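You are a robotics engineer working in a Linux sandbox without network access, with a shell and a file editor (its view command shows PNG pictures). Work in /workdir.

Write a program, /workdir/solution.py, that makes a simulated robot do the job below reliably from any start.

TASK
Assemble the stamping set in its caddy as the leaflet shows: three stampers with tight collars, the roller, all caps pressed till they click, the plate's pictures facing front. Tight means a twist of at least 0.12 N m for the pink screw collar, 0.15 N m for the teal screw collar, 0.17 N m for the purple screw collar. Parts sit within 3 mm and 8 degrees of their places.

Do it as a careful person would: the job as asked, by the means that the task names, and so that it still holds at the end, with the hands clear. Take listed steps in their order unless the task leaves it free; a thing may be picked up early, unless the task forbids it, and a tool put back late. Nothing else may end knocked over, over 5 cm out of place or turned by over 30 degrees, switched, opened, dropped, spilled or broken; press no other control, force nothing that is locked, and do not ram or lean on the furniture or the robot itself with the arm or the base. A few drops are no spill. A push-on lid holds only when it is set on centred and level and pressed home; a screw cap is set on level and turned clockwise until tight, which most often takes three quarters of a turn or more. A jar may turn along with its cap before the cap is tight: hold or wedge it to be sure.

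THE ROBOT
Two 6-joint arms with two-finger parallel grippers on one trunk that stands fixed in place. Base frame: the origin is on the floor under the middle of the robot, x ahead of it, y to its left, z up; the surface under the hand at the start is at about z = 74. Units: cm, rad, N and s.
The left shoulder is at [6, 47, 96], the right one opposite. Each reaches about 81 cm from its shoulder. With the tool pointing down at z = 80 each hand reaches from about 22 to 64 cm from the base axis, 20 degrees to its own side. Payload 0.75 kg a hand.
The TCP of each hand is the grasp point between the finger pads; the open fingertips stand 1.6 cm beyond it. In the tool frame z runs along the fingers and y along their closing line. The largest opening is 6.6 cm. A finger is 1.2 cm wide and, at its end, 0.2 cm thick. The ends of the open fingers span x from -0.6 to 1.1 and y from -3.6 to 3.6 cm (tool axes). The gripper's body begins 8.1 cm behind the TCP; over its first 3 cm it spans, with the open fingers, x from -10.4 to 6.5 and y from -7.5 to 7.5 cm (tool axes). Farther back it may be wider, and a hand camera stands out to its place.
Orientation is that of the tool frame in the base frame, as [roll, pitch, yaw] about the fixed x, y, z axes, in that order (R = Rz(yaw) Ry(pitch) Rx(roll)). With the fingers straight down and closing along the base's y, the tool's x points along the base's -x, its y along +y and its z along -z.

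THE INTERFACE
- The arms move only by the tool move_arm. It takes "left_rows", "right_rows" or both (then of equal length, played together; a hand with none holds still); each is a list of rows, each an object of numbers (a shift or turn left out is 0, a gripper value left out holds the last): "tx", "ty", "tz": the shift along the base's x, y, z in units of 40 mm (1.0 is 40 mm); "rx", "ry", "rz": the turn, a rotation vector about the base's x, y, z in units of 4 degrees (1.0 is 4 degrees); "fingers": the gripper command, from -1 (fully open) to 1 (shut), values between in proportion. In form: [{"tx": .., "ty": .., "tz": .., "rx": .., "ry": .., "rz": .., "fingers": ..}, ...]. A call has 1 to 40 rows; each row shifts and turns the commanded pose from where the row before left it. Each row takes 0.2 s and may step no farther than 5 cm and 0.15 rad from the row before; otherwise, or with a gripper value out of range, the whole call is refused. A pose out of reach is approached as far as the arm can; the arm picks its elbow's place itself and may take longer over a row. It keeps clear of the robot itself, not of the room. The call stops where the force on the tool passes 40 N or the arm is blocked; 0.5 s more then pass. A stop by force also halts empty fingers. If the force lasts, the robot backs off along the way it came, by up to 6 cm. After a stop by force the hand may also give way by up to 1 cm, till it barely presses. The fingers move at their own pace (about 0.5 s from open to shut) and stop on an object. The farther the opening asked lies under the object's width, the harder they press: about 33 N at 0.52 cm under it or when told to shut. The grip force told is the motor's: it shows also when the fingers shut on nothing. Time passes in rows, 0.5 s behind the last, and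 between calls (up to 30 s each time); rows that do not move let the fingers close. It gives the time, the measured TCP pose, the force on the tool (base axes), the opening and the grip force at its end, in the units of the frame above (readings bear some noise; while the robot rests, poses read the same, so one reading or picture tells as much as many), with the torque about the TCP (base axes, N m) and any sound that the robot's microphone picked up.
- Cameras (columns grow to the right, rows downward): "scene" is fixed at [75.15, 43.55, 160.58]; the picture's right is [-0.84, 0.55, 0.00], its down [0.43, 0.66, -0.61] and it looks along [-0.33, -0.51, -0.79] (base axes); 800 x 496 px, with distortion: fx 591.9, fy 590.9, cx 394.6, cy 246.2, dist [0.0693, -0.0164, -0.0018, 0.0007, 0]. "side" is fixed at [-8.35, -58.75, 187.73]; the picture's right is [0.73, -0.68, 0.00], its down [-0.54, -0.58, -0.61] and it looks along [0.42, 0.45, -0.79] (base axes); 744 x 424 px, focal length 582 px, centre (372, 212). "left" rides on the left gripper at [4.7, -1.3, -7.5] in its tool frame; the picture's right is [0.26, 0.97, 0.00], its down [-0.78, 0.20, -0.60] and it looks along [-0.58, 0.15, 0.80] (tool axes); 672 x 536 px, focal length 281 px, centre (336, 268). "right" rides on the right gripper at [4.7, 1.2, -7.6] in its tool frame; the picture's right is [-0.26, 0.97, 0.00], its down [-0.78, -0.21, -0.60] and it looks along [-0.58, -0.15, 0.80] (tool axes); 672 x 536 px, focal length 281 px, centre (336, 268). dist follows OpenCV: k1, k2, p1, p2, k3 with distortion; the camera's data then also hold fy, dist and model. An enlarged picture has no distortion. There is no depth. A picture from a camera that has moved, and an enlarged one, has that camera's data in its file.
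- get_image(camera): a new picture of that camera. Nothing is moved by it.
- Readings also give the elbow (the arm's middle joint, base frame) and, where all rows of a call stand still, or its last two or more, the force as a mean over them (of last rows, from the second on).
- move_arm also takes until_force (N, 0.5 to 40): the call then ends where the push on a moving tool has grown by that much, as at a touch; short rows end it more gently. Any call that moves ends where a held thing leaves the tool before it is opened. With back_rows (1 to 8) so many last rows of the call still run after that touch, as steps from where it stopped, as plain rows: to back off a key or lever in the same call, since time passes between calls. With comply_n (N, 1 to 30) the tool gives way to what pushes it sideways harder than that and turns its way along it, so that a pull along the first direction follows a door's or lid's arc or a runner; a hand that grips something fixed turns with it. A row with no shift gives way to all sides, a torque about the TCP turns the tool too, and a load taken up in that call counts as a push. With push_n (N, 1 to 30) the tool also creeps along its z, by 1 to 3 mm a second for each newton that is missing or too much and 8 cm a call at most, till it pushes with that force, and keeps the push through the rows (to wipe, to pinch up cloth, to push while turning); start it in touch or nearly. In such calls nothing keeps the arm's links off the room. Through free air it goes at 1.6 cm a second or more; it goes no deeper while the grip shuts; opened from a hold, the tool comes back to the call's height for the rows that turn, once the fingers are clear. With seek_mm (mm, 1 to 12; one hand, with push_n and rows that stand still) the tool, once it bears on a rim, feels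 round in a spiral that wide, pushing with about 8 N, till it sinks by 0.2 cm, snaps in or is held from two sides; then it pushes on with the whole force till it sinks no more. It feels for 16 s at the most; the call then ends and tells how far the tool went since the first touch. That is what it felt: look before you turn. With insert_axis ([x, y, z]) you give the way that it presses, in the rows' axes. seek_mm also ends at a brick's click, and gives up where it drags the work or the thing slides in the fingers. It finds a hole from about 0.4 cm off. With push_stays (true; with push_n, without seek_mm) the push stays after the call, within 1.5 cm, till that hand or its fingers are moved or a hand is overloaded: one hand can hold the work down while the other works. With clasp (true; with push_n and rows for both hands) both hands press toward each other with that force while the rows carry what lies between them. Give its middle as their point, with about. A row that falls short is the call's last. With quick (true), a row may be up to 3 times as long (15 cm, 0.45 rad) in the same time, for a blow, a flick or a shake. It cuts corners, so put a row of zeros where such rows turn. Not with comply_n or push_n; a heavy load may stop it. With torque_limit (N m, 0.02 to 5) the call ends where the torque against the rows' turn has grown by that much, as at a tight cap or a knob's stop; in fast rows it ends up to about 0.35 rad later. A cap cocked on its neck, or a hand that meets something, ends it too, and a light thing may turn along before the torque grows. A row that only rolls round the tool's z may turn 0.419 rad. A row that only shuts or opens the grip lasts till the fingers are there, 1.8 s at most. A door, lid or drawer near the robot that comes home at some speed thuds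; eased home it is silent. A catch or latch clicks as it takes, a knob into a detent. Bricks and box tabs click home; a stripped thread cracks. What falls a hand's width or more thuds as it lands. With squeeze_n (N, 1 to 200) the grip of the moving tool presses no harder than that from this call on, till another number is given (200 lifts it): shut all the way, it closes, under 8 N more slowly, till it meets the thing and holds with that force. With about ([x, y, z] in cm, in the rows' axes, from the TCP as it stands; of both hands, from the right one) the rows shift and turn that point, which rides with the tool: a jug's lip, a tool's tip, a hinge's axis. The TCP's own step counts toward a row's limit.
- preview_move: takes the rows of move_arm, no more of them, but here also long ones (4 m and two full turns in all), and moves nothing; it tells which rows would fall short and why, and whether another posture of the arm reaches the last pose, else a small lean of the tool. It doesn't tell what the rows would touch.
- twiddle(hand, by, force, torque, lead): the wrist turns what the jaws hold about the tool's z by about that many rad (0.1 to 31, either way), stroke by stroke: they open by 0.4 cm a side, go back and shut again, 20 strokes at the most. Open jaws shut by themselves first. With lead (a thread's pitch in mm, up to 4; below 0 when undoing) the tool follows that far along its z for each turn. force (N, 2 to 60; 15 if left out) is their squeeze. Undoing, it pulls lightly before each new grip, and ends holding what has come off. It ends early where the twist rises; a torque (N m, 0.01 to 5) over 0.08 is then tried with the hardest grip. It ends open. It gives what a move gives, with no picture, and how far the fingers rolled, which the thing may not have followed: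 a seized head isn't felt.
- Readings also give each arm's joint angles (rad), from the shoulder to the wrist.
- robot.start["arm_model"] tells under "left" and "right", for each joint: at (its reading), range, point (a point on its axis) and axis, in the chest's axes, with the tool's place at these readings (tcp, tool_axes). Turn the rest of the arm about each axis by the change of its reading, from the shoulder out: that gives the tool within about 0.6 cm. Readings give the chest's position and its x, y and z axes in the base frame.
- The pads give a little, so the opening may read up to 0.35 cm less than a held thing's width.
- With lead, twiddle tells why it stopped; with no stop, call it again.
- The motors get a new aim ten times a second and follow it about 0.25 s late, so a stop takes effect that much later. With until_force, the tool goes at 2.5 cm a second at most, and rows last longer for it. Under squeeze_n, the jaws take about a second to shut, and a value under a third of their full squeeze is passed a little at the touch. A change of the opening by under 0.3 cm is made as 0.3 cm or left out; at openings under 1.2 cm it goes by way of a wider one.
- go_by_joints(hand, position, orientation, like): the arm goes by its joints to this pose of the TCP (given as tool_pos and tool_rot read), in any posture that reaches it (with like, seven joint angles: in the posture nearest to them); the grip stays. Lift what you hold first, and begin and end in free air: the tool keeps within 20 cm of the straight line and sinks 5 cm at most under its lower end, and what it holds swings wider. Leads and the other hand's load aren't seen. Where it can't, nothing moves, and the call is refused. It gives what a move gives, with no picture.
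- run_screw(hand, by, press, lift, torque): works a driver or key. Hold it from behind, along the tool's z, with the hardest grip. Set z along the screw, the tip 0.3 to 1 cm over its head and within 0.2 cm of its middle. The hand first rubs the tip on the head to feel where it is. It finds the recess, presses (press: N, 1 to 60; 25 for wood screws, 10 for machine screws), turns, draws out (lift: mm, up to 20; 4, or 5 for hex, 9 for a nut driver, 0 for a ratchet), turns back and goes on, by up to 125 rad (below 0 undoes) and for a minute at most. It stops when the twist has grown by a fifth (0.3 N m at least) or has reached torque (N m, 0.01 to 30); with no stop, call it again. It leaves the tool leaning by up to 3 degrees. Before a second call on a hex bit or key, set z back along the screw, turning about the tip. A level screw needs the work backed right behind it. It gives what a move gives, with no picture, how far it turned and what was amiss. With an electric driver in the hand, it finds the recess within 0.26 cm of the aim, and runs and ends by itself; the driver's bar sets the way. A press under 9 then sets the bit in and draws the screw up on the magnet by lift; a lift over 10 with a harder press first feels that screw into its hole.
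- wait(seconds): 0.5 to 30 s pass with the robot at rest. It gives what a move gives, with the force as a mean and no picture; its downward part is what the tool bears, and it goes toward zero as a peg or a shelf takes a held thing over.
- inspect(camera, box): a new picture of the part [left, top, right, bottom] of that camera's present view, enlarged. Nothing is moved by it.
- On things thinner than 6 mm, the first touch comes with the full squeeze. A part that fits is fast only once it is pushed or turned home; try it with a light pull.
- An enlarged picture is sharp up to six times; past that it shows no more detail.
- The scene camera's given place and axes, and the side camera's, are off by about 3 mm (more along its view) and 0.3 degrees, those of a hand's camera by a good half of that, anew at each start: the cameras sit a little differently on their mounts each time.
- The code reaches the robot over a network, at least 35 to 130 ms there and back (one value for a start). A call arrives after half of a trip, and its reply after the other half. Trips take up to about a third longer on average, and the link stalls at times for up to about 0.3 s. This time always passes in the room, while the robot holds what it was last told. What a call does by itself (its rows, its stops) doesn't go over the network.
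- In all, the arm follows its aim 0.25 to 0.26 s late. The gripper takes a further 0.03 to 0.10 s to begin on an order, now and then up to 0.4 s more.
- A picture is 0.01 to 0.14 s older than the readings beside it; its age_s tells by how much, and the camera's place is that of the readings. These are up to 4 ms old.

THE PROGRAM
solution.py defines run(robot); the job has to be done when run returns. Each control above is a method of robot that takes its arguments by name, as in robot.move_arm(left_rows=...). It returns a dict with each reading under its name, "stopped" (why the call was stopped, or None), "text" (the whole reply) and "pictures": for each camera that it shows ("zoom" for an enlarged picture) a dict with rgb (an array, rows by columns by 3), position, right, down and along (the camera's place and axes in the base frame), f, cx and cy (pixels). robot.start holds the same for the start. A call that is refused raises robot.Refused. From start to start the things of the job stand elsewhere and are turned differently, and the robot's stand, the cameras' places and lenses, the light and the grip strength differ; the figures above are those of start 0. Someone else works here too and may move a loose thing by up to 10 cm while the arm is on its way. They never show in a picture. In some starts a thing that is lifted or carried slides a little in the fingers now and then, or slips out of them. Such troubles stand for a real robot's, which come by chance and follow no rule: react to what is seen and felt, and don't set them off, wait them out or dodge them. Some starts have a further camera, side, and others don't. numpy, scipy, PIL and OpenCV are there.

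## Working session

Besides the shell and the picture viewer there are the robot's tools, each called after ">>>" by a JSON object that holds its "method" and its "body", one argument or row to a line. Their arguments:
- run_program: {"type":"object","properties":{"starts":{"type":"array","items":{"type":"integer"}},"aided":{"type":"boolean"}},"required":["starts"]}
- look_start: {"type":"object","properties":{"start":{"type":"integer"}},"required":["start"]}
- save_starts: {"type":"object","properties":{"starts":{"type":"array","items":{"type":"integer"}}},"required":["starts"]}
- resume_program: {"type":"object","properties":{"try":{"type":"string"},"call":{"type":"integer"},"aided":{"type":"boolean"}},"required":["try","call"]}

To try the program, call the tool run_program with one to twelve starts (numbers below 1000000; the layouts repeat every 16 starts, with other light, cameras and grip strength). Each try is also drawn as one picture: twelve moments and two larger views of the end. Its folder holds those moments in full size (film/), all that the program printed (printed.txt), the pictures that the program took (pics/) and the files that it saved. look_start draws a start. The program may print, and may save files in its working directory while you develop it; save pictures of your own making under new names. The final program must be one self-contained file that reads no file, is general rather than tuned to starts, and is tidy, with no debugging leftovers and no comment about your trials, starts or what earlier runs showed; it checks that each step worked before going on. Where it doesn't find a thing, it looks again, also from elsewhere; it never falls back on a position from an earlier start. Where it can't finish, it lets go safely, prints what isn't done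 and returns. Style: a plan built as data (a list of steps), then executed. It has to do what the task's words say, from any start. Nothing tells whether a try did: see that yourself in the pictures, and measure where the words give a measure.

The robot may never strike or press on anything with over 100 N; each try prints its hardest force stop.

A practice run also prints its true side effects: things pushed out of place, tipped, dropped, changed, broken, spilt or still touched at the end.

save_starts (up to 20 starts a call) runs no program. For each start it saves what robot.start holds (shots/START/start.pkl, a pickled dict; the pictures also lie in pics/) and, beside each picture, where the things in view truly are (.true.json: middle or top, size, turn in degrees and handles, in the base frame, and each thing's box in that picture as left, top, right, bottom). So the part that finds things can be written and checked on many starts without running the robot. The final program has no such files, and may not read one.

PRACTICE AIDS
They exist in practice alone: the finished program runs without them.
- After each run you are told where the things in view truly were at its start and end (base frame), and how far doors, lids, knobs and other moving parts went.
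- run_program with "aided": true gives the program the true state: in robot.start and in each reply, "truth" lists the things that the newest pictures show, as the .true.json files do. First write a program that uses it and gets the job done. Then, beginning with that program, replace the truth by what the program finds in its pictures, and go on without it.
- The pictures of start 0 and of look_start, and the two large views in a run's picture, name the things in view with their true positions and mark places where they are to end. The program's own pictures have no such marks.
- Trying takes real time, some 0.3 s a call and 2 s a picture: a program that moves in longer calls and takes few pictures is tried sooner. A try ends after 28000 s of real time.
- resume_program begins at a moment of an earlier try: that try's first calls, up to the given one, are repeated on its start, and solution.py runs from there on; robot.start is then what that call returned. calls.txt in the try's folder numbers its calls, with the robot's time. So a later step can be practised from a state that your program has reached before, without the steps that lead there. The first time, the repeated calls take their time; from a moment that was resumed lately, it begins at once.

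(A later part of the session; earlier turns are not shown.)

```bash
cd /workdir && cat src/10_geometry.py src/20_arm.py src/50_hand.py
```

```text
"""Assembles the stamping set in its caddy.

Lengths are in cm, angles in rad, forces in N. A pose is a 4 x 4 matrix.
"""
import itertools
from collections import Counter
from dataclasses import dataclass, field, replace
from functools import partial

import cv2
import numpy as np
from scipy.spatial.transform import Rotation

# ---------------------------------------------------------------- geometry

X, Y, Z = np.eye(3)
DOWN = np.diag([-1.0, 1.0, -1.0, 1.0])
rad = np.radians
norm = np.linalg.norm
inv = np.linalg.inv


def unit(vector):
    return vector / np.maximum(norm(vector, axis=-1, keepdims=True), 1e-12)


def make_pose(position, rotation=np.eye(3)):
    position, rotation = np.asarray(position, float), np.asarray(rotation, float)
    pose = np.zeros(np.broadcast_shapes(position.shape[:-1], rotation.shape[:-2]) + (4, 4))
    pose[..., :3, :3], pose[..., :3, 3], pose[..., 3, 3] = rotation, position, 1.0
    return pose


def rotation_of(vector):
    vector = np.asarray(vector, float)
    return Rotation.from_rotvec(vector.reshape(-1, 3)).as_matrix().reshape(vector.shape + (3,))


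def turn(axis, angle):
    """Pose that turns about an axis through the origin."""
    return make_pose(np.zeros(3), rotation_of(np.asarray(angle, float)[..., None] * axis))


def shift(vector):
    return make_pose(vector)


def apply(pose, points):
    return points @ np.swapaxes(pose[..., :3, :3], -1, -2) + pose[..., None, :3, 3]


def nudge(pose, twist):
    """The pose shifted by twist[:3] and turned about its own origin by twist[3:]."""
    twist = np.asarray(twist, float)
    return make_pose(pose[..., :3, 3] + twist[..., :3], rotation_of(twist[..., 3:]) @ pose[..., :3, :3])


def twist_to(start, goal):
    """The twist that nudges start to goal."""
    change = goal[..., :3, :3] @ np.swapaxes(start[..., :3, :3], -1, -2)
    turned = Rotation.from_matrix(change.reshape(-1, 3, 3)).as_rotvec().reshape(change.shape[:-1])
    return np.concatenate([goal[..., :3, 3] - start[..., :3, 3], turned], -1)


def angle_between(a, b):
    return np.arccos(np.clip((unit(a) * unit(b)).sum(-1), -1, 1))


def heading(vector):
    return np.arctan2(vector[..., 1], vector[..., 0])


def compass(angle):
    """Level unit vectors with these headings."""
    return np.stack([np.cos(angle), np.sin(angle), np.zeros_like(angle)], -1)


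def wrap(angle, period=2 * np.pi):
    return (angle + period / 2) % period - period / 2


def set_upright(pose):
    """The rotation about the vertical that is nearest to the pose's."""
    return turn(Z, heading(pose[:3, 0]))[:3, :3]


def tool_frame(azimuth, tilt, roll=0.0):
    """Tool leaning by tilt from straight down, its fingers toward the azimuth."""
    return turn(Z, azimuth) @ turn(Y, -np.asarray(tilt)) @ DOWN @ turn(Z, roll)


class Trouble(Exception):
    """A step did not work out; the scene has to be looked at again."""


# A picture that makes no sense may also upset the fitting.
SETBACKS = (Trouble, ValueError, ArithmeticError, LookupError, cv2.error)


# ---------------------------------------------------------------- arm model

UPPER_ARM, FOREARM, HAND = np.hypot(30.0, 6.0), 30.0, 20.0
ELBOW_STRAIGHT = np.arctan2(6.0, 30.0)
WRIST_TO_TOOL = turn(Y, -np.pi / 2) @ DOWN
JOINT_LOW = np.array([-3.0, -1.75, ELBOW_STRAIGHT + 0.24, -2.0, 0.25, -2.9])
JOINT_HIGH = np.array([3.0, 1.19, 2.75, 2.0, 2.12, 2.9])
CALIBRATION_SPREAD = np.r_[0.02, 0.02, 0.02, 0.06, 0.03, 0.07, [0.004] * 6, [0.17] * 3, [0.003] * 3, 0.6, 0.6, 0.4]
UNMODELLED_SPREAD = np.r_[[0.07] * 3, [0.003] * 3]


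def chain(q):
    """Elbow, wrist and tool pose, all from the shoulder, at these joint angles."""
    yaw = turn(Z, q[..., 0])
    elbow = (yaw @ turn(Y, q[..., 1] + ELBOW_STRAIGHT - np.pi / 2))[..., :3, 0] * UPPER_ARM
    forearm = yaw @ turn(Y, q[..., 1] + q[..., 2] - np.pi / 2)
    wrist = elbow + forearm[..., :3, 0] * FOREARM
    tool = forearm @ turn(X, q[..., 3]) @ turn(Y, q[..., 4]) @ turn(X, q[..., 5]) @ WRIST_TO_TOOL
    tool[..., :3, 3] = wrist + tool[..., :3, 2] * HAND
    return elbow, wrist, tool


def joints_of(tool):
    """Joint angles for a tool pose from the shoulder; out of reach, the elbow is straight."""
    wrist = tool[..., :3, 3] - tool[..., :3, 2] * HAND
    stretch = ((wrist ** 2).sum(-1) - UPPER_ARM ** 2 - FOREARM ** 2) / (2 * UPPER_ARM * FOREARM)
    bend = np.arccos(np.clip(stretch, -1, 1))
    rise = (np.arctan2(wrist[..., 2], norm(wrist[..., :2], axis=-1))
            + np.arctan2(FOREARM * np.sin(bend), UPPER_ARM + FOREARM * np.cos(bend)))
    waist, shoulder, elbow = heading(wrist), np.pi / 2 - ELBOW_STRAIGHT - rise, bend + ELBOW_STRAIGHT
    forearm = turn(Z, waist) @ turn(Y, shoulder + elbow - np.pi / 2)
    rest = np.swapaxes(forearm, -1, -2) @ tool @ WRIST_TO_TOOL.T
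    return np.stack([waist, shoulder, elbow, np.arctan2(rest[..., 1, 0], -rest[..., 2, 0]),
                     np.arccos(np.clip(rest[..., 0, 0], -1, 1)),
                     np.arctan2(rest[..., 0, 1], rest[..., 0, 2])], -1)


def jacobian(q):
    step = 1e-5
    return twist_to(chain(q)[2], chain(q + step * np.eye(6))[2]).T / step


def gravity_torque(q):
    """Rough torque (N m) of the arm's own weight at each joint."""
    def energy(angles):
        elbow, wrist, tool = chain(angles)
        return 0.0981 * (0.85 * elbow[..., 2] + 1.45 * wrist[..., 2] + 8 * tool[..., 2, 2])
    step = 1e-4
    return (energy(q)[..., None] - energy(q[..., None, :] + step * np.eye(6))) / step


def lifted(q, angle):
    """Joint angles with the wrist raised about the shoulder by this angle and the tool turned as before."""
    tool = chain(q)[2]
    tool[..., :3, 3] += chain(q - angle * np.eye(6)[1])[1] - chain(q)[1]
    return np.clip(joints_of(tool), JOINT_LOW - 0.08, JOINT_HIGH + 0.03)


def within_limits(q):
    return ((q >= JOINT_LOW) & (q <= JOINT_HIGH)).all(-1)


class ArmModel:
    """Where a hand and its camera truly are, learnt from pictures of the caddy.

    The calibration holds the joints' zero errors, their give under the arm's weight,
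    the camera's error on its mount and a shift of the whole arm.
    """

    def __init__(self, shoulder, mount):
        self.shoulder, self.mount = shoulder, mount
        self.calibration = np.zeros(len(CALIBRATION_SPREAD))
        self.covariance = np.diag(CALIBRATION_SPREAD ** 2)
        self.sightings = []

    @property
    def calibrated(self):
        return len(self.sightings) >= 4

    def as_read(self, q):
        return shift(self.shoulder) @ chain(q)[2]

    def joints_as_read(self, pose):
        return joints_of(shift(-self.shoulder) @ pose)

    def tool(self, q, calibration=None):
        c = self.calibration if calibration is None else calibration
        true_q = q + c[..., :6] + c[..., 6:12] * gravity_torque(q)
        return shift(self.shoulder + c[..., 18:]) @ chain(true_q)[2]

    def camera_on_tool(self, calibration=None):
        return nudge(self.mount, (self.calibration if calibration is None else calibration)[..., 12:18])

    def solve(self, pose):
        c = self.calibration
        true_q = joints_of(shift(-self.shoulder - c[18:]) @ pose)
        q = true_q - c[:6] - c[6:12] * gravity_torque(true_q - c[:6])
        q[..., 2] = np.where(true_q[..., 2] > ELBOW_STRAIGHT + 0.05, q[..., 2], 0.0)
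        return q

    def camera(self, q):
        """Camera poses at joint angles q, and their slopes with the calibration."""
        step = 1e-5
        trials = self.calibration + step * np.eye(len(self.calibration) + 1, len(self.calibration), -1)
        poses = self.tool(q[..., None, :], trials) @ self.camera_on_tool(trials)
        slopes = twist_to(poses[..., :1, :, :], poses[..., 1:, :, :]) / step
        return poses[..., 0, :, :], np.swapaxes(slopes, -1, -2)

    def predict(self, q):
        """Camera pose at q and its covariance."""
        pose, slopes = self.camera(q)
        return pose, slopes @ self.covariance @ slopes.T + np.diag(UNMODELLED_SPREAD ** 2)

    def learn(self, q, camera, information):
        """Takes in a measured camera pose and fits the calibration anew."""
        weight = information @ inv(np.eye(6) + np.diag(UNMODELLED_SPREAD ** 2) @ information)
        self.sightings.append((q, camera, weight))
        angles, cameras, weights = map(np.array, zip(*self.sightings))
        prior = np.diag(CALIBRATION_SPREAD ** -2.0)
        for step in range(3):
            poses, slopes = self.camera(angles)
            errors = twist_to(poses, cameras)
            misfit = np.einsum('ni,nij,nj->n', errors, weights, errors)
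            trust = weights / (1 + (misfit / 30 if step else 0 * misfit))[:, None, None]
            self.covariance = inv(prior + np.einsum('nia,nij,njb->ab', slopes, trust, slopes, optimize=True))
            pull = np.einsum('nia,nij,nj->a', slopes, trust, errors) - prior @ self.calibration
            self.calibration = self.calibration + self.covariance @ pull


# ---------------------------------------------------------------- a hand

FULL_OPENING, FULL_SQUEEZE = 6.6, 200
PAD = np.array([0.45, 0.0, 0.9])
FINGERTIP, FINGER_END = np.array([0.85, 0.0, 1.5]), np.array([0.45, 0.0, 1.5])
# Sections of a finger in the tool frame: z, x from and to, inner and outer face beyond half the opening.
FINGER = np.array([(1.5, -0.15, 1.05, 0.0, 0.25), (-5.5, -2.2, 3.1, 0.5, 2.7), (-8.1, -2.2, 3.1, 0.5, 2.7)])
# The rail, the two camera blocks and the wrist: opposite corners in the tool frame.
GRIPPER_BOXES = np.array([[(-2.2, -7.5, -11), (3.1, 7.5, -8)], [(4.2, -2.4, -10.2), (6.5, 2.4, -7.9)],
                          [(-11.4, -2.5, -15), (-6, 2.5, -10.5)], [(-3.7, -3, -23), (2.5, 3, -11)]])
JOINT_STIFFNESS = np.array([150.0, 330.0, 220.0, 40.0, 85.0, 12.0])
ROW_KEYS, ROW_UNITS = ('tx', 'ty', 'tz', 'rx', 'ry', 'rz'), np.r_[[4.0] * 3, [rad(4.0)] * 3]


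def finger_corners(opening, side):
    return np.array([(x, side * (opening / 2 + y), z) for z, *sizes in FINGER for x in sizes[:2] for y in sizes[2:]])


def finger_points(opening):
    """Points all over both fingers, in the tool frame."""
    points = []
    for z in (1.5, 0.7, -0.3, -1.5, -3.0, -5.5, -8.1):
        _, back, front, inner, outer = (np.interp(-z, -FINGER[:, 0], column) for column in FINGER.T)
        points += [(x, side * (opening / 2 + y), z)
                   for x in np.linspace(back, front, 3) for y in (inner, outer) for side in (-1, 1)]
    return np.array(points)


def box_points(low, high):
    """Points on the faces of a box."""
    grid = np.array(list(itertools.product(*(np.linspace(a, b, int((b - a) / 3.1) + 2) for a, b in zip(low, high)))))
    return grid[(np.isclose(grid, low) | np.isclose(grid, high)).any(1)]


GRIPPER_BODY = np.concatenate([box_points(*box) for box in GRIPPER_BOXES])


def gripper_points(opening):
    return np.r_[finger_points(opening), GRIPPER_BODY]


def sticking(q):
    """Middle and half width of the band, from a joint's aim, in which friction lets it come to rest."""
    weight = gravity_torque(q)
    middle = np.array([0, 3.5, 8, 0, -1, 1]) + np.array([0, 1.84, 0, 13, 10, 0]) * weight
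    half = np.array([3, 4.5, 7.5, 3, 4, 3]) + np.array([0, 1.06, 0, 0, 0, 0]) * np.abs(weight)
    return middle / 1000, half / 1000


class Link:
    """The robot, its latest readings and the sounds heard so far."""

    def __init__(self, robot):
        self.robot, self.reading, self.sounds = robot, robot.start, []

    def call(self, control, **arguments):
        try:
            reply = getattr(self.robot, control)(**arguments)
        except self.robot.Refused as refusal:
            raise Trouble(f'{control} was refused: {refusal}') from refusal
        if 'left_tool_pos' in reply:
            self.reading = reply
        self.sounds += [line for line in reply.get('text', '').splitlines() if line.startswith('heard')]
        return reply

    def picture(self, camera, box=None):
        if box is None:
            return self.call('get_image', camera=camera)['pictures'][camera]
        return self.call('inspect', camera=camera, box=[int(round(v)) for v in box])['pictures']['zoom']


class Hand:
    """Moves one arm. Poses are true ones: the arm model stands between them and the readings.

    The intent is where the joints are meant to be. The aim, which the robot is told, lies beyond it
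    by their sag, by their friction (side says which way each last ran) and by the trim that landing finds.
    """

    def __init__(self, link, name):
        self.link, self.name, self.left = link, name, 1 if name == 'left' else -1
        start = link.reading
        shoulder = np.add(start['arm_model'][name]['point'][1], start['chest position'])
        picture = start['pictures'][name] if name in start['pictures'] else link.picture(name)
        self.model = ArmModel(shoulder, inv(self.read_pose) @ upright_pose(camera_of(picture)))
        self.intent = self.aim = self.q
        self.side, self.trim, self.fix = np.zeros(6), np.zeros(6), np.eye(4)
        self.part, self.hold, self.first_hold = None, None, None
        self.hold_score, self.hold_in_doubt, self.bumped = 0.0, False, False
        self.parking, self.parked = None, False

    def reading(self, key):
        return np.array(self.link.reading[f'{self.name}_{key}'], float)

    @property
    def read_pose(self):
        return make_pose(self.reading('tool_pos'), Rotation.from_euler('xyz', self.reading('tool_rot')).as_matrix())

    @property
    def q(self):
        return self.model.joints_as_read(self.read_pose)

    @property
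    def pose(self):
        return self.pose_at(self.q)

    @property
    def opening(self):
        return float(self.reading('width'))

    @property
    def slide(self):
        """How far the held part has slid between the pads since it was taken up."""
        return norm(apply(inv(self.hold), PAD[None]) - apply(inv(self.first_hold), PAD[None]))

    def pose_at(self, q):
        return self.fix @ self.model.tool(q)

    def solve(self, pose):
        return self.model.solve(inv(self.fix) @ pose)

    def hulls(self, q):
        """Corners of convex bodies that enclose the gripper and the arm at these joint angles."""
        elbow, wrist, _ = chain(q)
        joints = self.model.shoulder + np.array([np.zeros(3), elbow, wrist])
        links = [np.r_[a + 5.5 * BOX_CORNERS, b + 5.5 * BOX_CORNERS] for a, b in zip(joints, joints[1:])]
        boxes = [box.mean(0) + BOX_CORNERS * (box[1] - box[0] + 2) / 2 for box in GRIPPER_BOXES]
        fingers = [finger_corners(self.opening, side) for side in (-1, 1)]
        return links + [apply(self.pose_at(q), body) for body in boxes + fingers]

    def send(self, aims, opening=None, **options):
        """Sends one row for each aim; after a stop the arm is left where it is."""
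        for first in range(0, len(aims), 40):
            batch = chain(np.array([self.aim, *aims[first:first + 40]]))[2]
            rows = [dict(zip(ROW_KEYS, map(float, step))) for step in twist_to(batch[:-1], batch[1:]) / ROW_UNITS]
            if opening is not None:
                rows[0]['fingers'] = float(np.clip(1 - 2 * opening / FULL_OPENING, -1, 1))
            stopped = self.link.call('move_arm', **{self.name + '_rows': rows}, **options)['stopped']
            self.aim = aims[first:first + 40][-1]
            if stopped:
                self.anchor()
                raise Trouble(stopped)

    def restate(self):
        """Tells the robot the aim anew, since rows tell only steps and their errors add up."""
        pose = self.model.as_read(self.aim)
        try:
            self.link.call('go_by_joints', hand=self.name, position=pose[:3, 3].tolist(),
                           orientation=Rotation.from_matrix(pose[:3, :3]).as_euler('xyz').tolist(),
                           like=self.reading('joint angles').tolist())
        except Trouble:
            return False
        return True

    def anchor(self):
        """Holds the arm where it is."""
        self.intent, self.side = self.q, np.zeros(6)
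        self.aim = self.intent - sticking(self.intent)[0]
        if not self.restate():
            self.aim = self.q

    def aims_along(self, path, push):
        """Aims that take the joints along a path while the tool pushes down with this force."""
        corners = np.array([self.intent, *path])
        fine = np.concatenate([np.linspace(a, b, int(np.abs(b - a).max() / 0.01) + 3)[1:]
                               for a, b in zip(corners, corners[1:])])
        sides = []
        for step in np.diff(fine, axis=0, prepend=corners[:1]):
            self.side = np.clip(self.side + step / 0.003, -1, 1)
            sides.append(self.side)
        self.intent = fine[-1]
        middle, half = sticking(fine)
        aims = fine - middle + np.array(sides) * half - self.trim
        return aims - np.array([jacobian(q)[2] for q in fine]) * push / 100 / JOINT_STIFFNESS if push else aims

    def rows_along(self, path, speed, spin=0.13, push=0.0):
        """The aims of rows that follow a path by at most speed cm and spin rad each."""
        aims = np.r_[self.aim[None], self.aims_along(path, push)]
        steps = twist_to(chain(aims[:-1])[2], chain(aims[1:])[2])
        effort = np.max([norm(steps[:, :3], axis=1) / speed, norm(steps[:, 3:], axis=1) / spin,
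                         np.abs(np.diff(aims, axis=0)).max(1) / 0.2], 0)
        run = np.r_[0, np.cumsum(effort + 1e-9)]
        places = np.linspace(0, run[-1], int(np.ceil(run[-1])) + 1)[1:]
        return list(np.array([np.interp(places, run, angles) for angles in aims.T]).T)

    def follow(self, path, speed=3.0, spin=0.13, push=0.0):
        aims = self.rows_along(path, speed, spin, push)
        self.parked = False
        self.send(aims + aims[-1:])

    def joints_for(self, poses):
        """Joint angles for poses; at a joint's limit the pads keep their place and the tool turns instead."""
        wanted = poses
        for _ in range(4):
            q = np.clip(self.solve(wanted), JOINT_LOW - 0.08, JOINT_HIGH + 0.03)
            reached = self.pose_at(q)
            wanted = shift((apply(poses, PAD[None]) - apply(reached, PAD[None]))[..., 0, :]) @ reached
        return q

    def glide(self, goal, speed=1.2, push=0.0):
        """Goes straight to a pose."""
        start = self.pose_at(self.intent)
        twist = twist_to(start, goal)
        count = int(max(norm(twist[:3]) / 0.7, norm(twist[3:]) / 0.08)) + 1
        self.follow(self.joints_for(nudge(start, np.linspace(0, 1, count + 1)[1:, None] * twist)), speed, 0.1, push)

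    def rise(self, height):
        self.glide(shift(height * Z) @ self.pose_at(self.intent))

    def set_fingers(self, opening, squeeze=FULL_SQUEEZE):
        self.send([self.aim] * 2, opening, squeeze_n=squeeze)

    def relax(self):
        """Stops pushing and pulling."""
        self.intent, self.side = self.q, np.zeros(6)
        self.follow([self.intent], 0.8)

    def land(self, goal, point=PAD, tolerance=0.06, tries=4, onward=(0, 0, -1.2, 0, 0, 0)):
        """Comes to a pose in free air till this point of the tool is there.

        The joints stick, so each try backs off and comes in with every joint running as it will for the onward twist.
        """
        target = self.joints_for(goal)
        way = np.linalg.solve(jacobian(target), onward)
        way *= min(1.0, 0.1 / np.abs(way).max())
        run_up = way + np.where(way < -1e-3, -1, 1) * np.maximum(0.012 - np.abs(way), 0)
        for attempt in range(tries):
            self.follow([target - run_up], 1.5, 0.1)
            self.follow([target - way / 2, target], 0.45, 0.03)
            error = (apply(self.pose, point[None]) - apply(goal, point[None]))[0]
            if norm(error[:2]) < tolerance and abs(error[2]) < 2.5 * tolerance:
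                break
            if attempt < tries - 1:
                self.trim = np.clip(self.trim + (self.q - target) * (0.7 if attempt else 1.0), -0.03, 0.03)
```

```bash
cd /workdir && cat src/55_planner.py
```

```text
# ---------------------------------------------------------------- choosing grasps

SPINS, LEANS = rad(np.arange(0, 360, 15)), rad(np.arange(-150, 151, 7.5))
MOST_TILT, MOST_SKEW, FINGER_ROOM, REGRASP_COST = rad(62), rad(12), 1.7, 7.0
JOINT_COMFORT = np.array([0.2, 0.2, 0.3, 0.8, 0.3, 0.4])


def opening_for(grip):
    return min(grip.width + FINGER_ROOM + 8 * abs(grip.skew), FULL_OPENING)


def lookout(tool, rise):
    """A pose this much higher than the tool's, from which its camera still sees what lay between the fingers."""
    return shift(rise * (1 + 0.5 * tool[..., 2, 2:3]) * Z) @ tool @ shift(-0.5 * rise * Z)


def squeeze_cost(room, least, ample, weight):
    return np.where(room < least, np.inf, weight * ramp(room, ample, least) ** 2)


def station_cost(scene, hand, tools, opening, rise, stack, carried=None, strained=False):
    """How bad it is to bring the tool straight down, from this high, to each of these poses.

    The parts of the stack are the ones worked on; the fingers may come close to them.
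    Strained, the arm goes right up to its joints' limits and the camera's housing may graze the caddy.
    """
    tilts = np.arccos(np.clip(-tools[:, 2, 2], -1, 1))
    costs = np.where(tilts > MOST_TILT, np.inf, 0.6 * (tilts / MOST_TILT) ** 2 + 4 * np.abs(tools[:, 2, 1]))
    outline, worst = gripper_points(opening), np.zeros(len(tools))
    give = 0.7 * strained * (outline[:, 0] > 6)
    for station in (tools, shift(0.4 * rise * Z) @ tools, shift(rise * Z) @ tools, lookout(tools, rise + 2)):
        alive = np.flatnonzero(np.isfinite(costs + worst))
        q = hand.model.solve(station[alive])
        cost = squeeze_cost((np.minimum(q - JOINT_LOW, JOINT_HIGH - q) + 0.032 * strained) / JOINT_COMFORT, 0, 1, 2.5).sum(1)
        reached = np.isfinite(cost)
        points = apply(station[alive[reached]], outline)
        cost[reached] += squeeze_cost((scene.over_ground(points, stack) + give).min(1), 0.1, 0.45 + 0.7 * strained, 3)
        cost[reached] += squeeze_cost(scene.to_obstacles(points, [carried, *stack], 1.6).min(1), 0.25, 1.6, 5)
        worst[alive] = np.maximum(worst[alive], cost)
    return costs + worst


def grasps_on(shape, mount):
    """Tool poses in a part's frame, by grip, spin and lean, and what speaks against each.

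    The plate is held flat between the pads, best so that the camera on this mount sees all of its lower edge.
    """
    poses, costs = [], []
    for grip in shape.grips:
        tools = shift(grip.height * Z + grip.aside * Y) @ tool_frame(SPINS[:, None], LEANS) @ shift(-PAD - grip.short * Z)
        fits = shape_distance(shape, np.eye(4), apply(tools, finger_points(grip.width + 0.2))).min(-1) > 0
        cost = grip.cost
        if shape.kind == 'plate':
            fits &= np.abs(tools[..., 0, 1]) > 0.99
            corners = apply(inv(tools @ mount), np.array([-3 * Y, 3 * Y]))
            cost = cost + 3 * ramp(np.arctan2(-corners[..., 1], corners[..., 2]).max(-1), rad(37), rad(46))
        poses.append(tools)
        costs.append(np.where(fits, cost, np.inf))
    return np.array(poses), np.array(costs)


@dataclass(eq=False)
class Place:
    """Where a part may be put: its pose, how deep it sinks in there, on what, and the cost still to come."""
    pose: np.ndarray
    entry: float = 0.0
    stack: tuple = ()
    value: float = 0.0
    is_seat: bool = False


@dataclass
class Grasp:
    hand: Hand
    tool: np.ndarray
    grip: Grip
    rise: float


class Route:
    """Chooses the hand and the grasp that take a part to its seat, by way of rests on the board if need be."""

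    def __init__(self, scene, hands, part, seats):
        self.scene, self.hands, self.part, self.places = scene, hands, part, list(seats)
        self.grasps, self.dislikes = grasps_on(part.shape, hands[0].model.mount)
        self.onward = np.min([self.fold(self.table(seat)) + seat.value for seat in seats], 0)

    def rise(self, place, grip):
        """How far the hand has to come up to clear the part, or for the part to come clear."""
        top = apply(place.pose, self.part.shape.points)[:, 2].max()
        return max(top - apply(place.pose, grip.height * Z[None])[0, 2] + 1.6, place.entry + 0.6)

    def cost(self, hand, place, tools, grip):
        there = Part(self.part.name, self.part.shape, place.pose)

        def station(poses):
            return station_cost(self.scene, hand, poses, opening_for(grip), self.rise(place, grip),
                                (there, *place.stack), self.part)

        costs = station(tools)
        if place.is_seat:
            sight = unit(tools[:, :3, :3] @ (hand.model.mount[:3, 3] - PAD))
            costs += np.minimum(((np.arcsin(sight[:, 2]) - rad(38)) / rad(25)) ** 2, 2.5)
            costs += ramp(tools[:, 2, 0], 0, 0.5) + 1.5 * ramp(tools[:, 2, 2], -0.75, -0.45)
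            if self.part.shape.kind == 'collar':
                for angle, most in ((-45, 3), (-80, 1)):
                    costs += np.minimum(station(place.pose @ turn(Z, rad(angle)) @ inv(place.pose) @ tools), most)
        return costs

    def table(self, place):
        """The cost of every hand and grasp for the part in this place."""
        costs = np.full((len(self.hands), *self.dislikes.shape), np.inf)
        for (h, hand), (g, grip) in itertools.product(enumerate(self.hands), enumerate(self.part.shape.grips)):
            usable = np.isfinite(self.dislikes[g])
            costs[h, g][usable] = self.cost(hand, place, place.pose @ self.grasps[g][usable], grip)
        return costs

    def fold(self, costs):
        """The costs if the part may be put down with any spin that leaves it the same."""
        period = max(1, round(self.part.shape.symmetry / SPINS[1]))
        return np.tile(costs.reshape(*costs.shape[:2], -1, period, len(LEANS)).min(2), (len(SPINS) // period, 1))

    def free_spots(self):
        """A few spots on the board with the most room round them."""
        grid = np.array(list(itertools.product(np.arange(-17, 7, 1.5), np.arange(-28, 29, 2.0), [BOARD_TOP])))
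        spots = apply(self.scene.board, grid)
        room = np.min([self.scene.to_obstacles(spots + Z, [self.part], 7.0), -self.scene.inset(CADDY_BOX, spots),
                       self.scene.inset(BOARD_BOX, spots) + 1], 0)
        chosen = []
        for index in np.argsort(-room):
            if room[index] > self.part.shape.radius + 1 and all(norm(spots[index] - spot) > 9 for spot in chosen):
                chosen.append(spots[index])
        return chosen[:5]

    def add_rests(self, tilts):
        """Brings rests on the board into play, each valued by the cheapest way on from there."""
        shape, rests = self.part.shape, []
        for spot, tilt in itertools.product(self.free_spots(), tilts):
            for yaw in rad(np.arange(0, 360, 30)) if tilt else [0.0]:
                pose = shape.resting(spot, rad(tilt), yaw)
                points = apply(pose, shape.points)
                if min(self.scene.to_obstacles(points, [self.part]).min(), -self.scene.inset(CADDY_BOX, points).max(),
                       self.scene.inset(BOARD_BOX, points).min() + 0.5) > 0.8:
                    rests.append(Place(pose))
        tables = [self.table(rest) for rest in rests]
        for _ in range(3):
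            for rest, table in zip(rests, tables):
                rest.value = (table + self.dislikes + self.onward).min() + REGRASP_COST * (1 if rest.pose[2, 2] > 0.9 else 1.3)
                self.onward = np.minimum(self.onward, self.fold(table) + rest.value)
        self.places += [rest for rest in rests if np.isfinite(rest.value)]

    def choose_grasp(self):
        """The best grasp for the part as it lies; a hand that is at work likes to stay as it is."""
        place, shape = self.origin(), self.part.shape
        taking = self.table(place) + self.dislikes
        for h, hand in enumerate(self.hands):
            if not hand.parked and norm(hand.pose[:3, 3] - self.part.middle) < 15:
                turned = norm(twist_to(hand.pose, place.pose @ self.grasps)[..., 3:], axis=-1)
                taking[h] += np.minimum(2 * turned, 1.0) - 1.0
        if (taking + self.onward).min() > REGRASP_COST + 3 and all(place.is_seat for place in self.places):
            self.add_rests([tilt for tilt in shape.rests[:2] if tilt == 0 or place.pose[2, 2] < 0.7])
        totals = taking + self.onward
        if not np.isfinite(totals.min()):
            return self.strained_grasp(place)
        h, g, s, k = np.unravel_index(totals.argmin(), totals.shape)
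        return Grasp(self.hands[h], place.pose @ self.grasps[g, s, k], shape.grips[g], self.rise(place, shape.grips[g]))

    def strained_grasp(self, place):
        """A grasp at the very limit of reach. It may come askew to the part, good enough to fetch it nearer."""
        shape, options = self.part.shape, []
        frames = tool_frame(*np.meshgrid(rad(np.arange(0, 360, 5)), rad(np.arange(-60, 61, 2)), rad(np.arange(-40, 41, 8))))
        skews = np.arcsin(np.clip(frames[..., :3, 1] @ place.pose[:3, 2], -1, 1))
        frames, skews = frames[np.abs(skews) < rad(45)], skews[np.abs(skews) < rad(45)]
        there = Part(self.part.name, shape, place.pose)
        for hand, grip in itertools.product(self.hands, shape.grips if shape.kind != 'plate' else []):
            heights = grip.height + (shape.height / 2 - grip.height) * np.abs(skews) / rad(100)
            tools = shift(apply(place.pose, heights[:, None] * Z) + 0.3 * Z) @ frames @ shift(-PAD - 0.2 * Z)
            costs = station_cost(self.scene, hand, tools, FULL_OPENING, self.rise(place, grip), (there, *place.stack), self.part, True)
            costs += (skews / MOST_SKEW) ** 2
            best = costs.argmin()
            askew = replace(grip, height=heights[best], skew=skews[best])
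            options.append((costs[best], Grasp(hand, tools[best], askew, self.rise(place, grip))))
        cost, grasp = min(options, key=lambda option: option[0], default=(np.inf, None))
        if not np.isfinite(cost):
            raise Trouble(f'no grasp takes the {self.part.name} to its place')
        return grasp

    def origin(self):
        """The part's present place; it may stand in a holder or sit askew in its seat."""
        seat = self.places[0]
        if self.part.shape.alike(seat.pose, self.part.pose):
            return Place(self.part.pose, seat.entry, seat.stack, value=100.0)
        return Place(self.part.pose, 2.0 if self.scene.to_holders(self.part.pose[:3, 3]) < 0.5 else 0.0, value=100.0)

    def choose_place(self, hand, grip, places):
        """The best of these places for the part as it is held, and the pose that it is to have there."""
        shape, best = self.part.shape, (np.inf, None, None)
        for place in sorted(places, key=lambda place: place.value):
            if place.value < best[0]:
                keyed = shape.symmetry and (place.entry or shape.kind == 'plate')
                spins = turn(Z, np.arange(0, 2 * np.pi - 0.01, shape.symmetry if keyed else rad(7.5)))
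                costs = self.cost(hand, place, place.pose @ spins @ inv(hand.hold), grip) + place.value
                if costs.min() < best[0]:
                    best = (costs.min(), place, place.pose @ spins[costs.argmin()])
        return best[1:]


def work_poses(scene, hand, spot, point, opening, stack):
    """Tool poses, by tilt and azimuth, that put a point of the tool on a spot, and their costs."""
    azimuths = heading(spot - hand.model.shoulder) + rad(np.arange(-90, 91, 7.5))
    tools = shift(spot) @ tool_frame(azimuths, rad(np.arange(10, 41, 6))[:, None]) @ shift(-point)
    costs = station_cost(scene, hand, tools.reshape(-1, 4, 4), opening, 2.5, stack)
    return tools, costs.reshape(tools.shape[:2])


def choose_stroke(scene, hands, spot, opening, stack):
    """The hand, its first pose and the angle for clockwise strokes about the vertical through a spot."""
    options = []
    for hand in hands:
        tools, costs = work_poses(scene, hand, spot, PAD, opening, stack)
        for steps in (4, 6, 8, 10, 12, 14):
            worst = np.lib.stride_tricks.sliding_window_view(costs, steps + 1, axis=1).max(-1)
            tilt, last = np.unravel_index(worst.argmin(), worst.shape)
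            options.append((worst.min() + 30 / steps, hand, tools[tilt, last + steps], steps * rad(7.5)))
    cost, *choice = min(options, key=lambda option: option[0])
    if not np.isfinite(cost):
        raise Trouble('no hand has room to turn the collar')
    return choice


def choose_press(scene, hands, spot, stack, point=FINGERTIP, facing=0.0):
    """The hand and its pose for pressing a spot with the shut fingers; facing weighs the wish to come from the front."""
    options = []
    for hand in hands:
        tools, costs = work_poses(scene, hand, spot + 0.6 * Z, point, 0.0, stack)
        costs += facing * heading(tools[..., :3, 2]) ** 2
        options.append((costs.min(), hand, shift(-0.6 * Z) @ tools[np.unravel_index(costs.argmin(), costs.shape)]))
    cost, *choice = min(options, key=lambda option: option[0])
    if not np.isfinite(cost):
        raise Trouble('no hand has room to press')
    return choice
```

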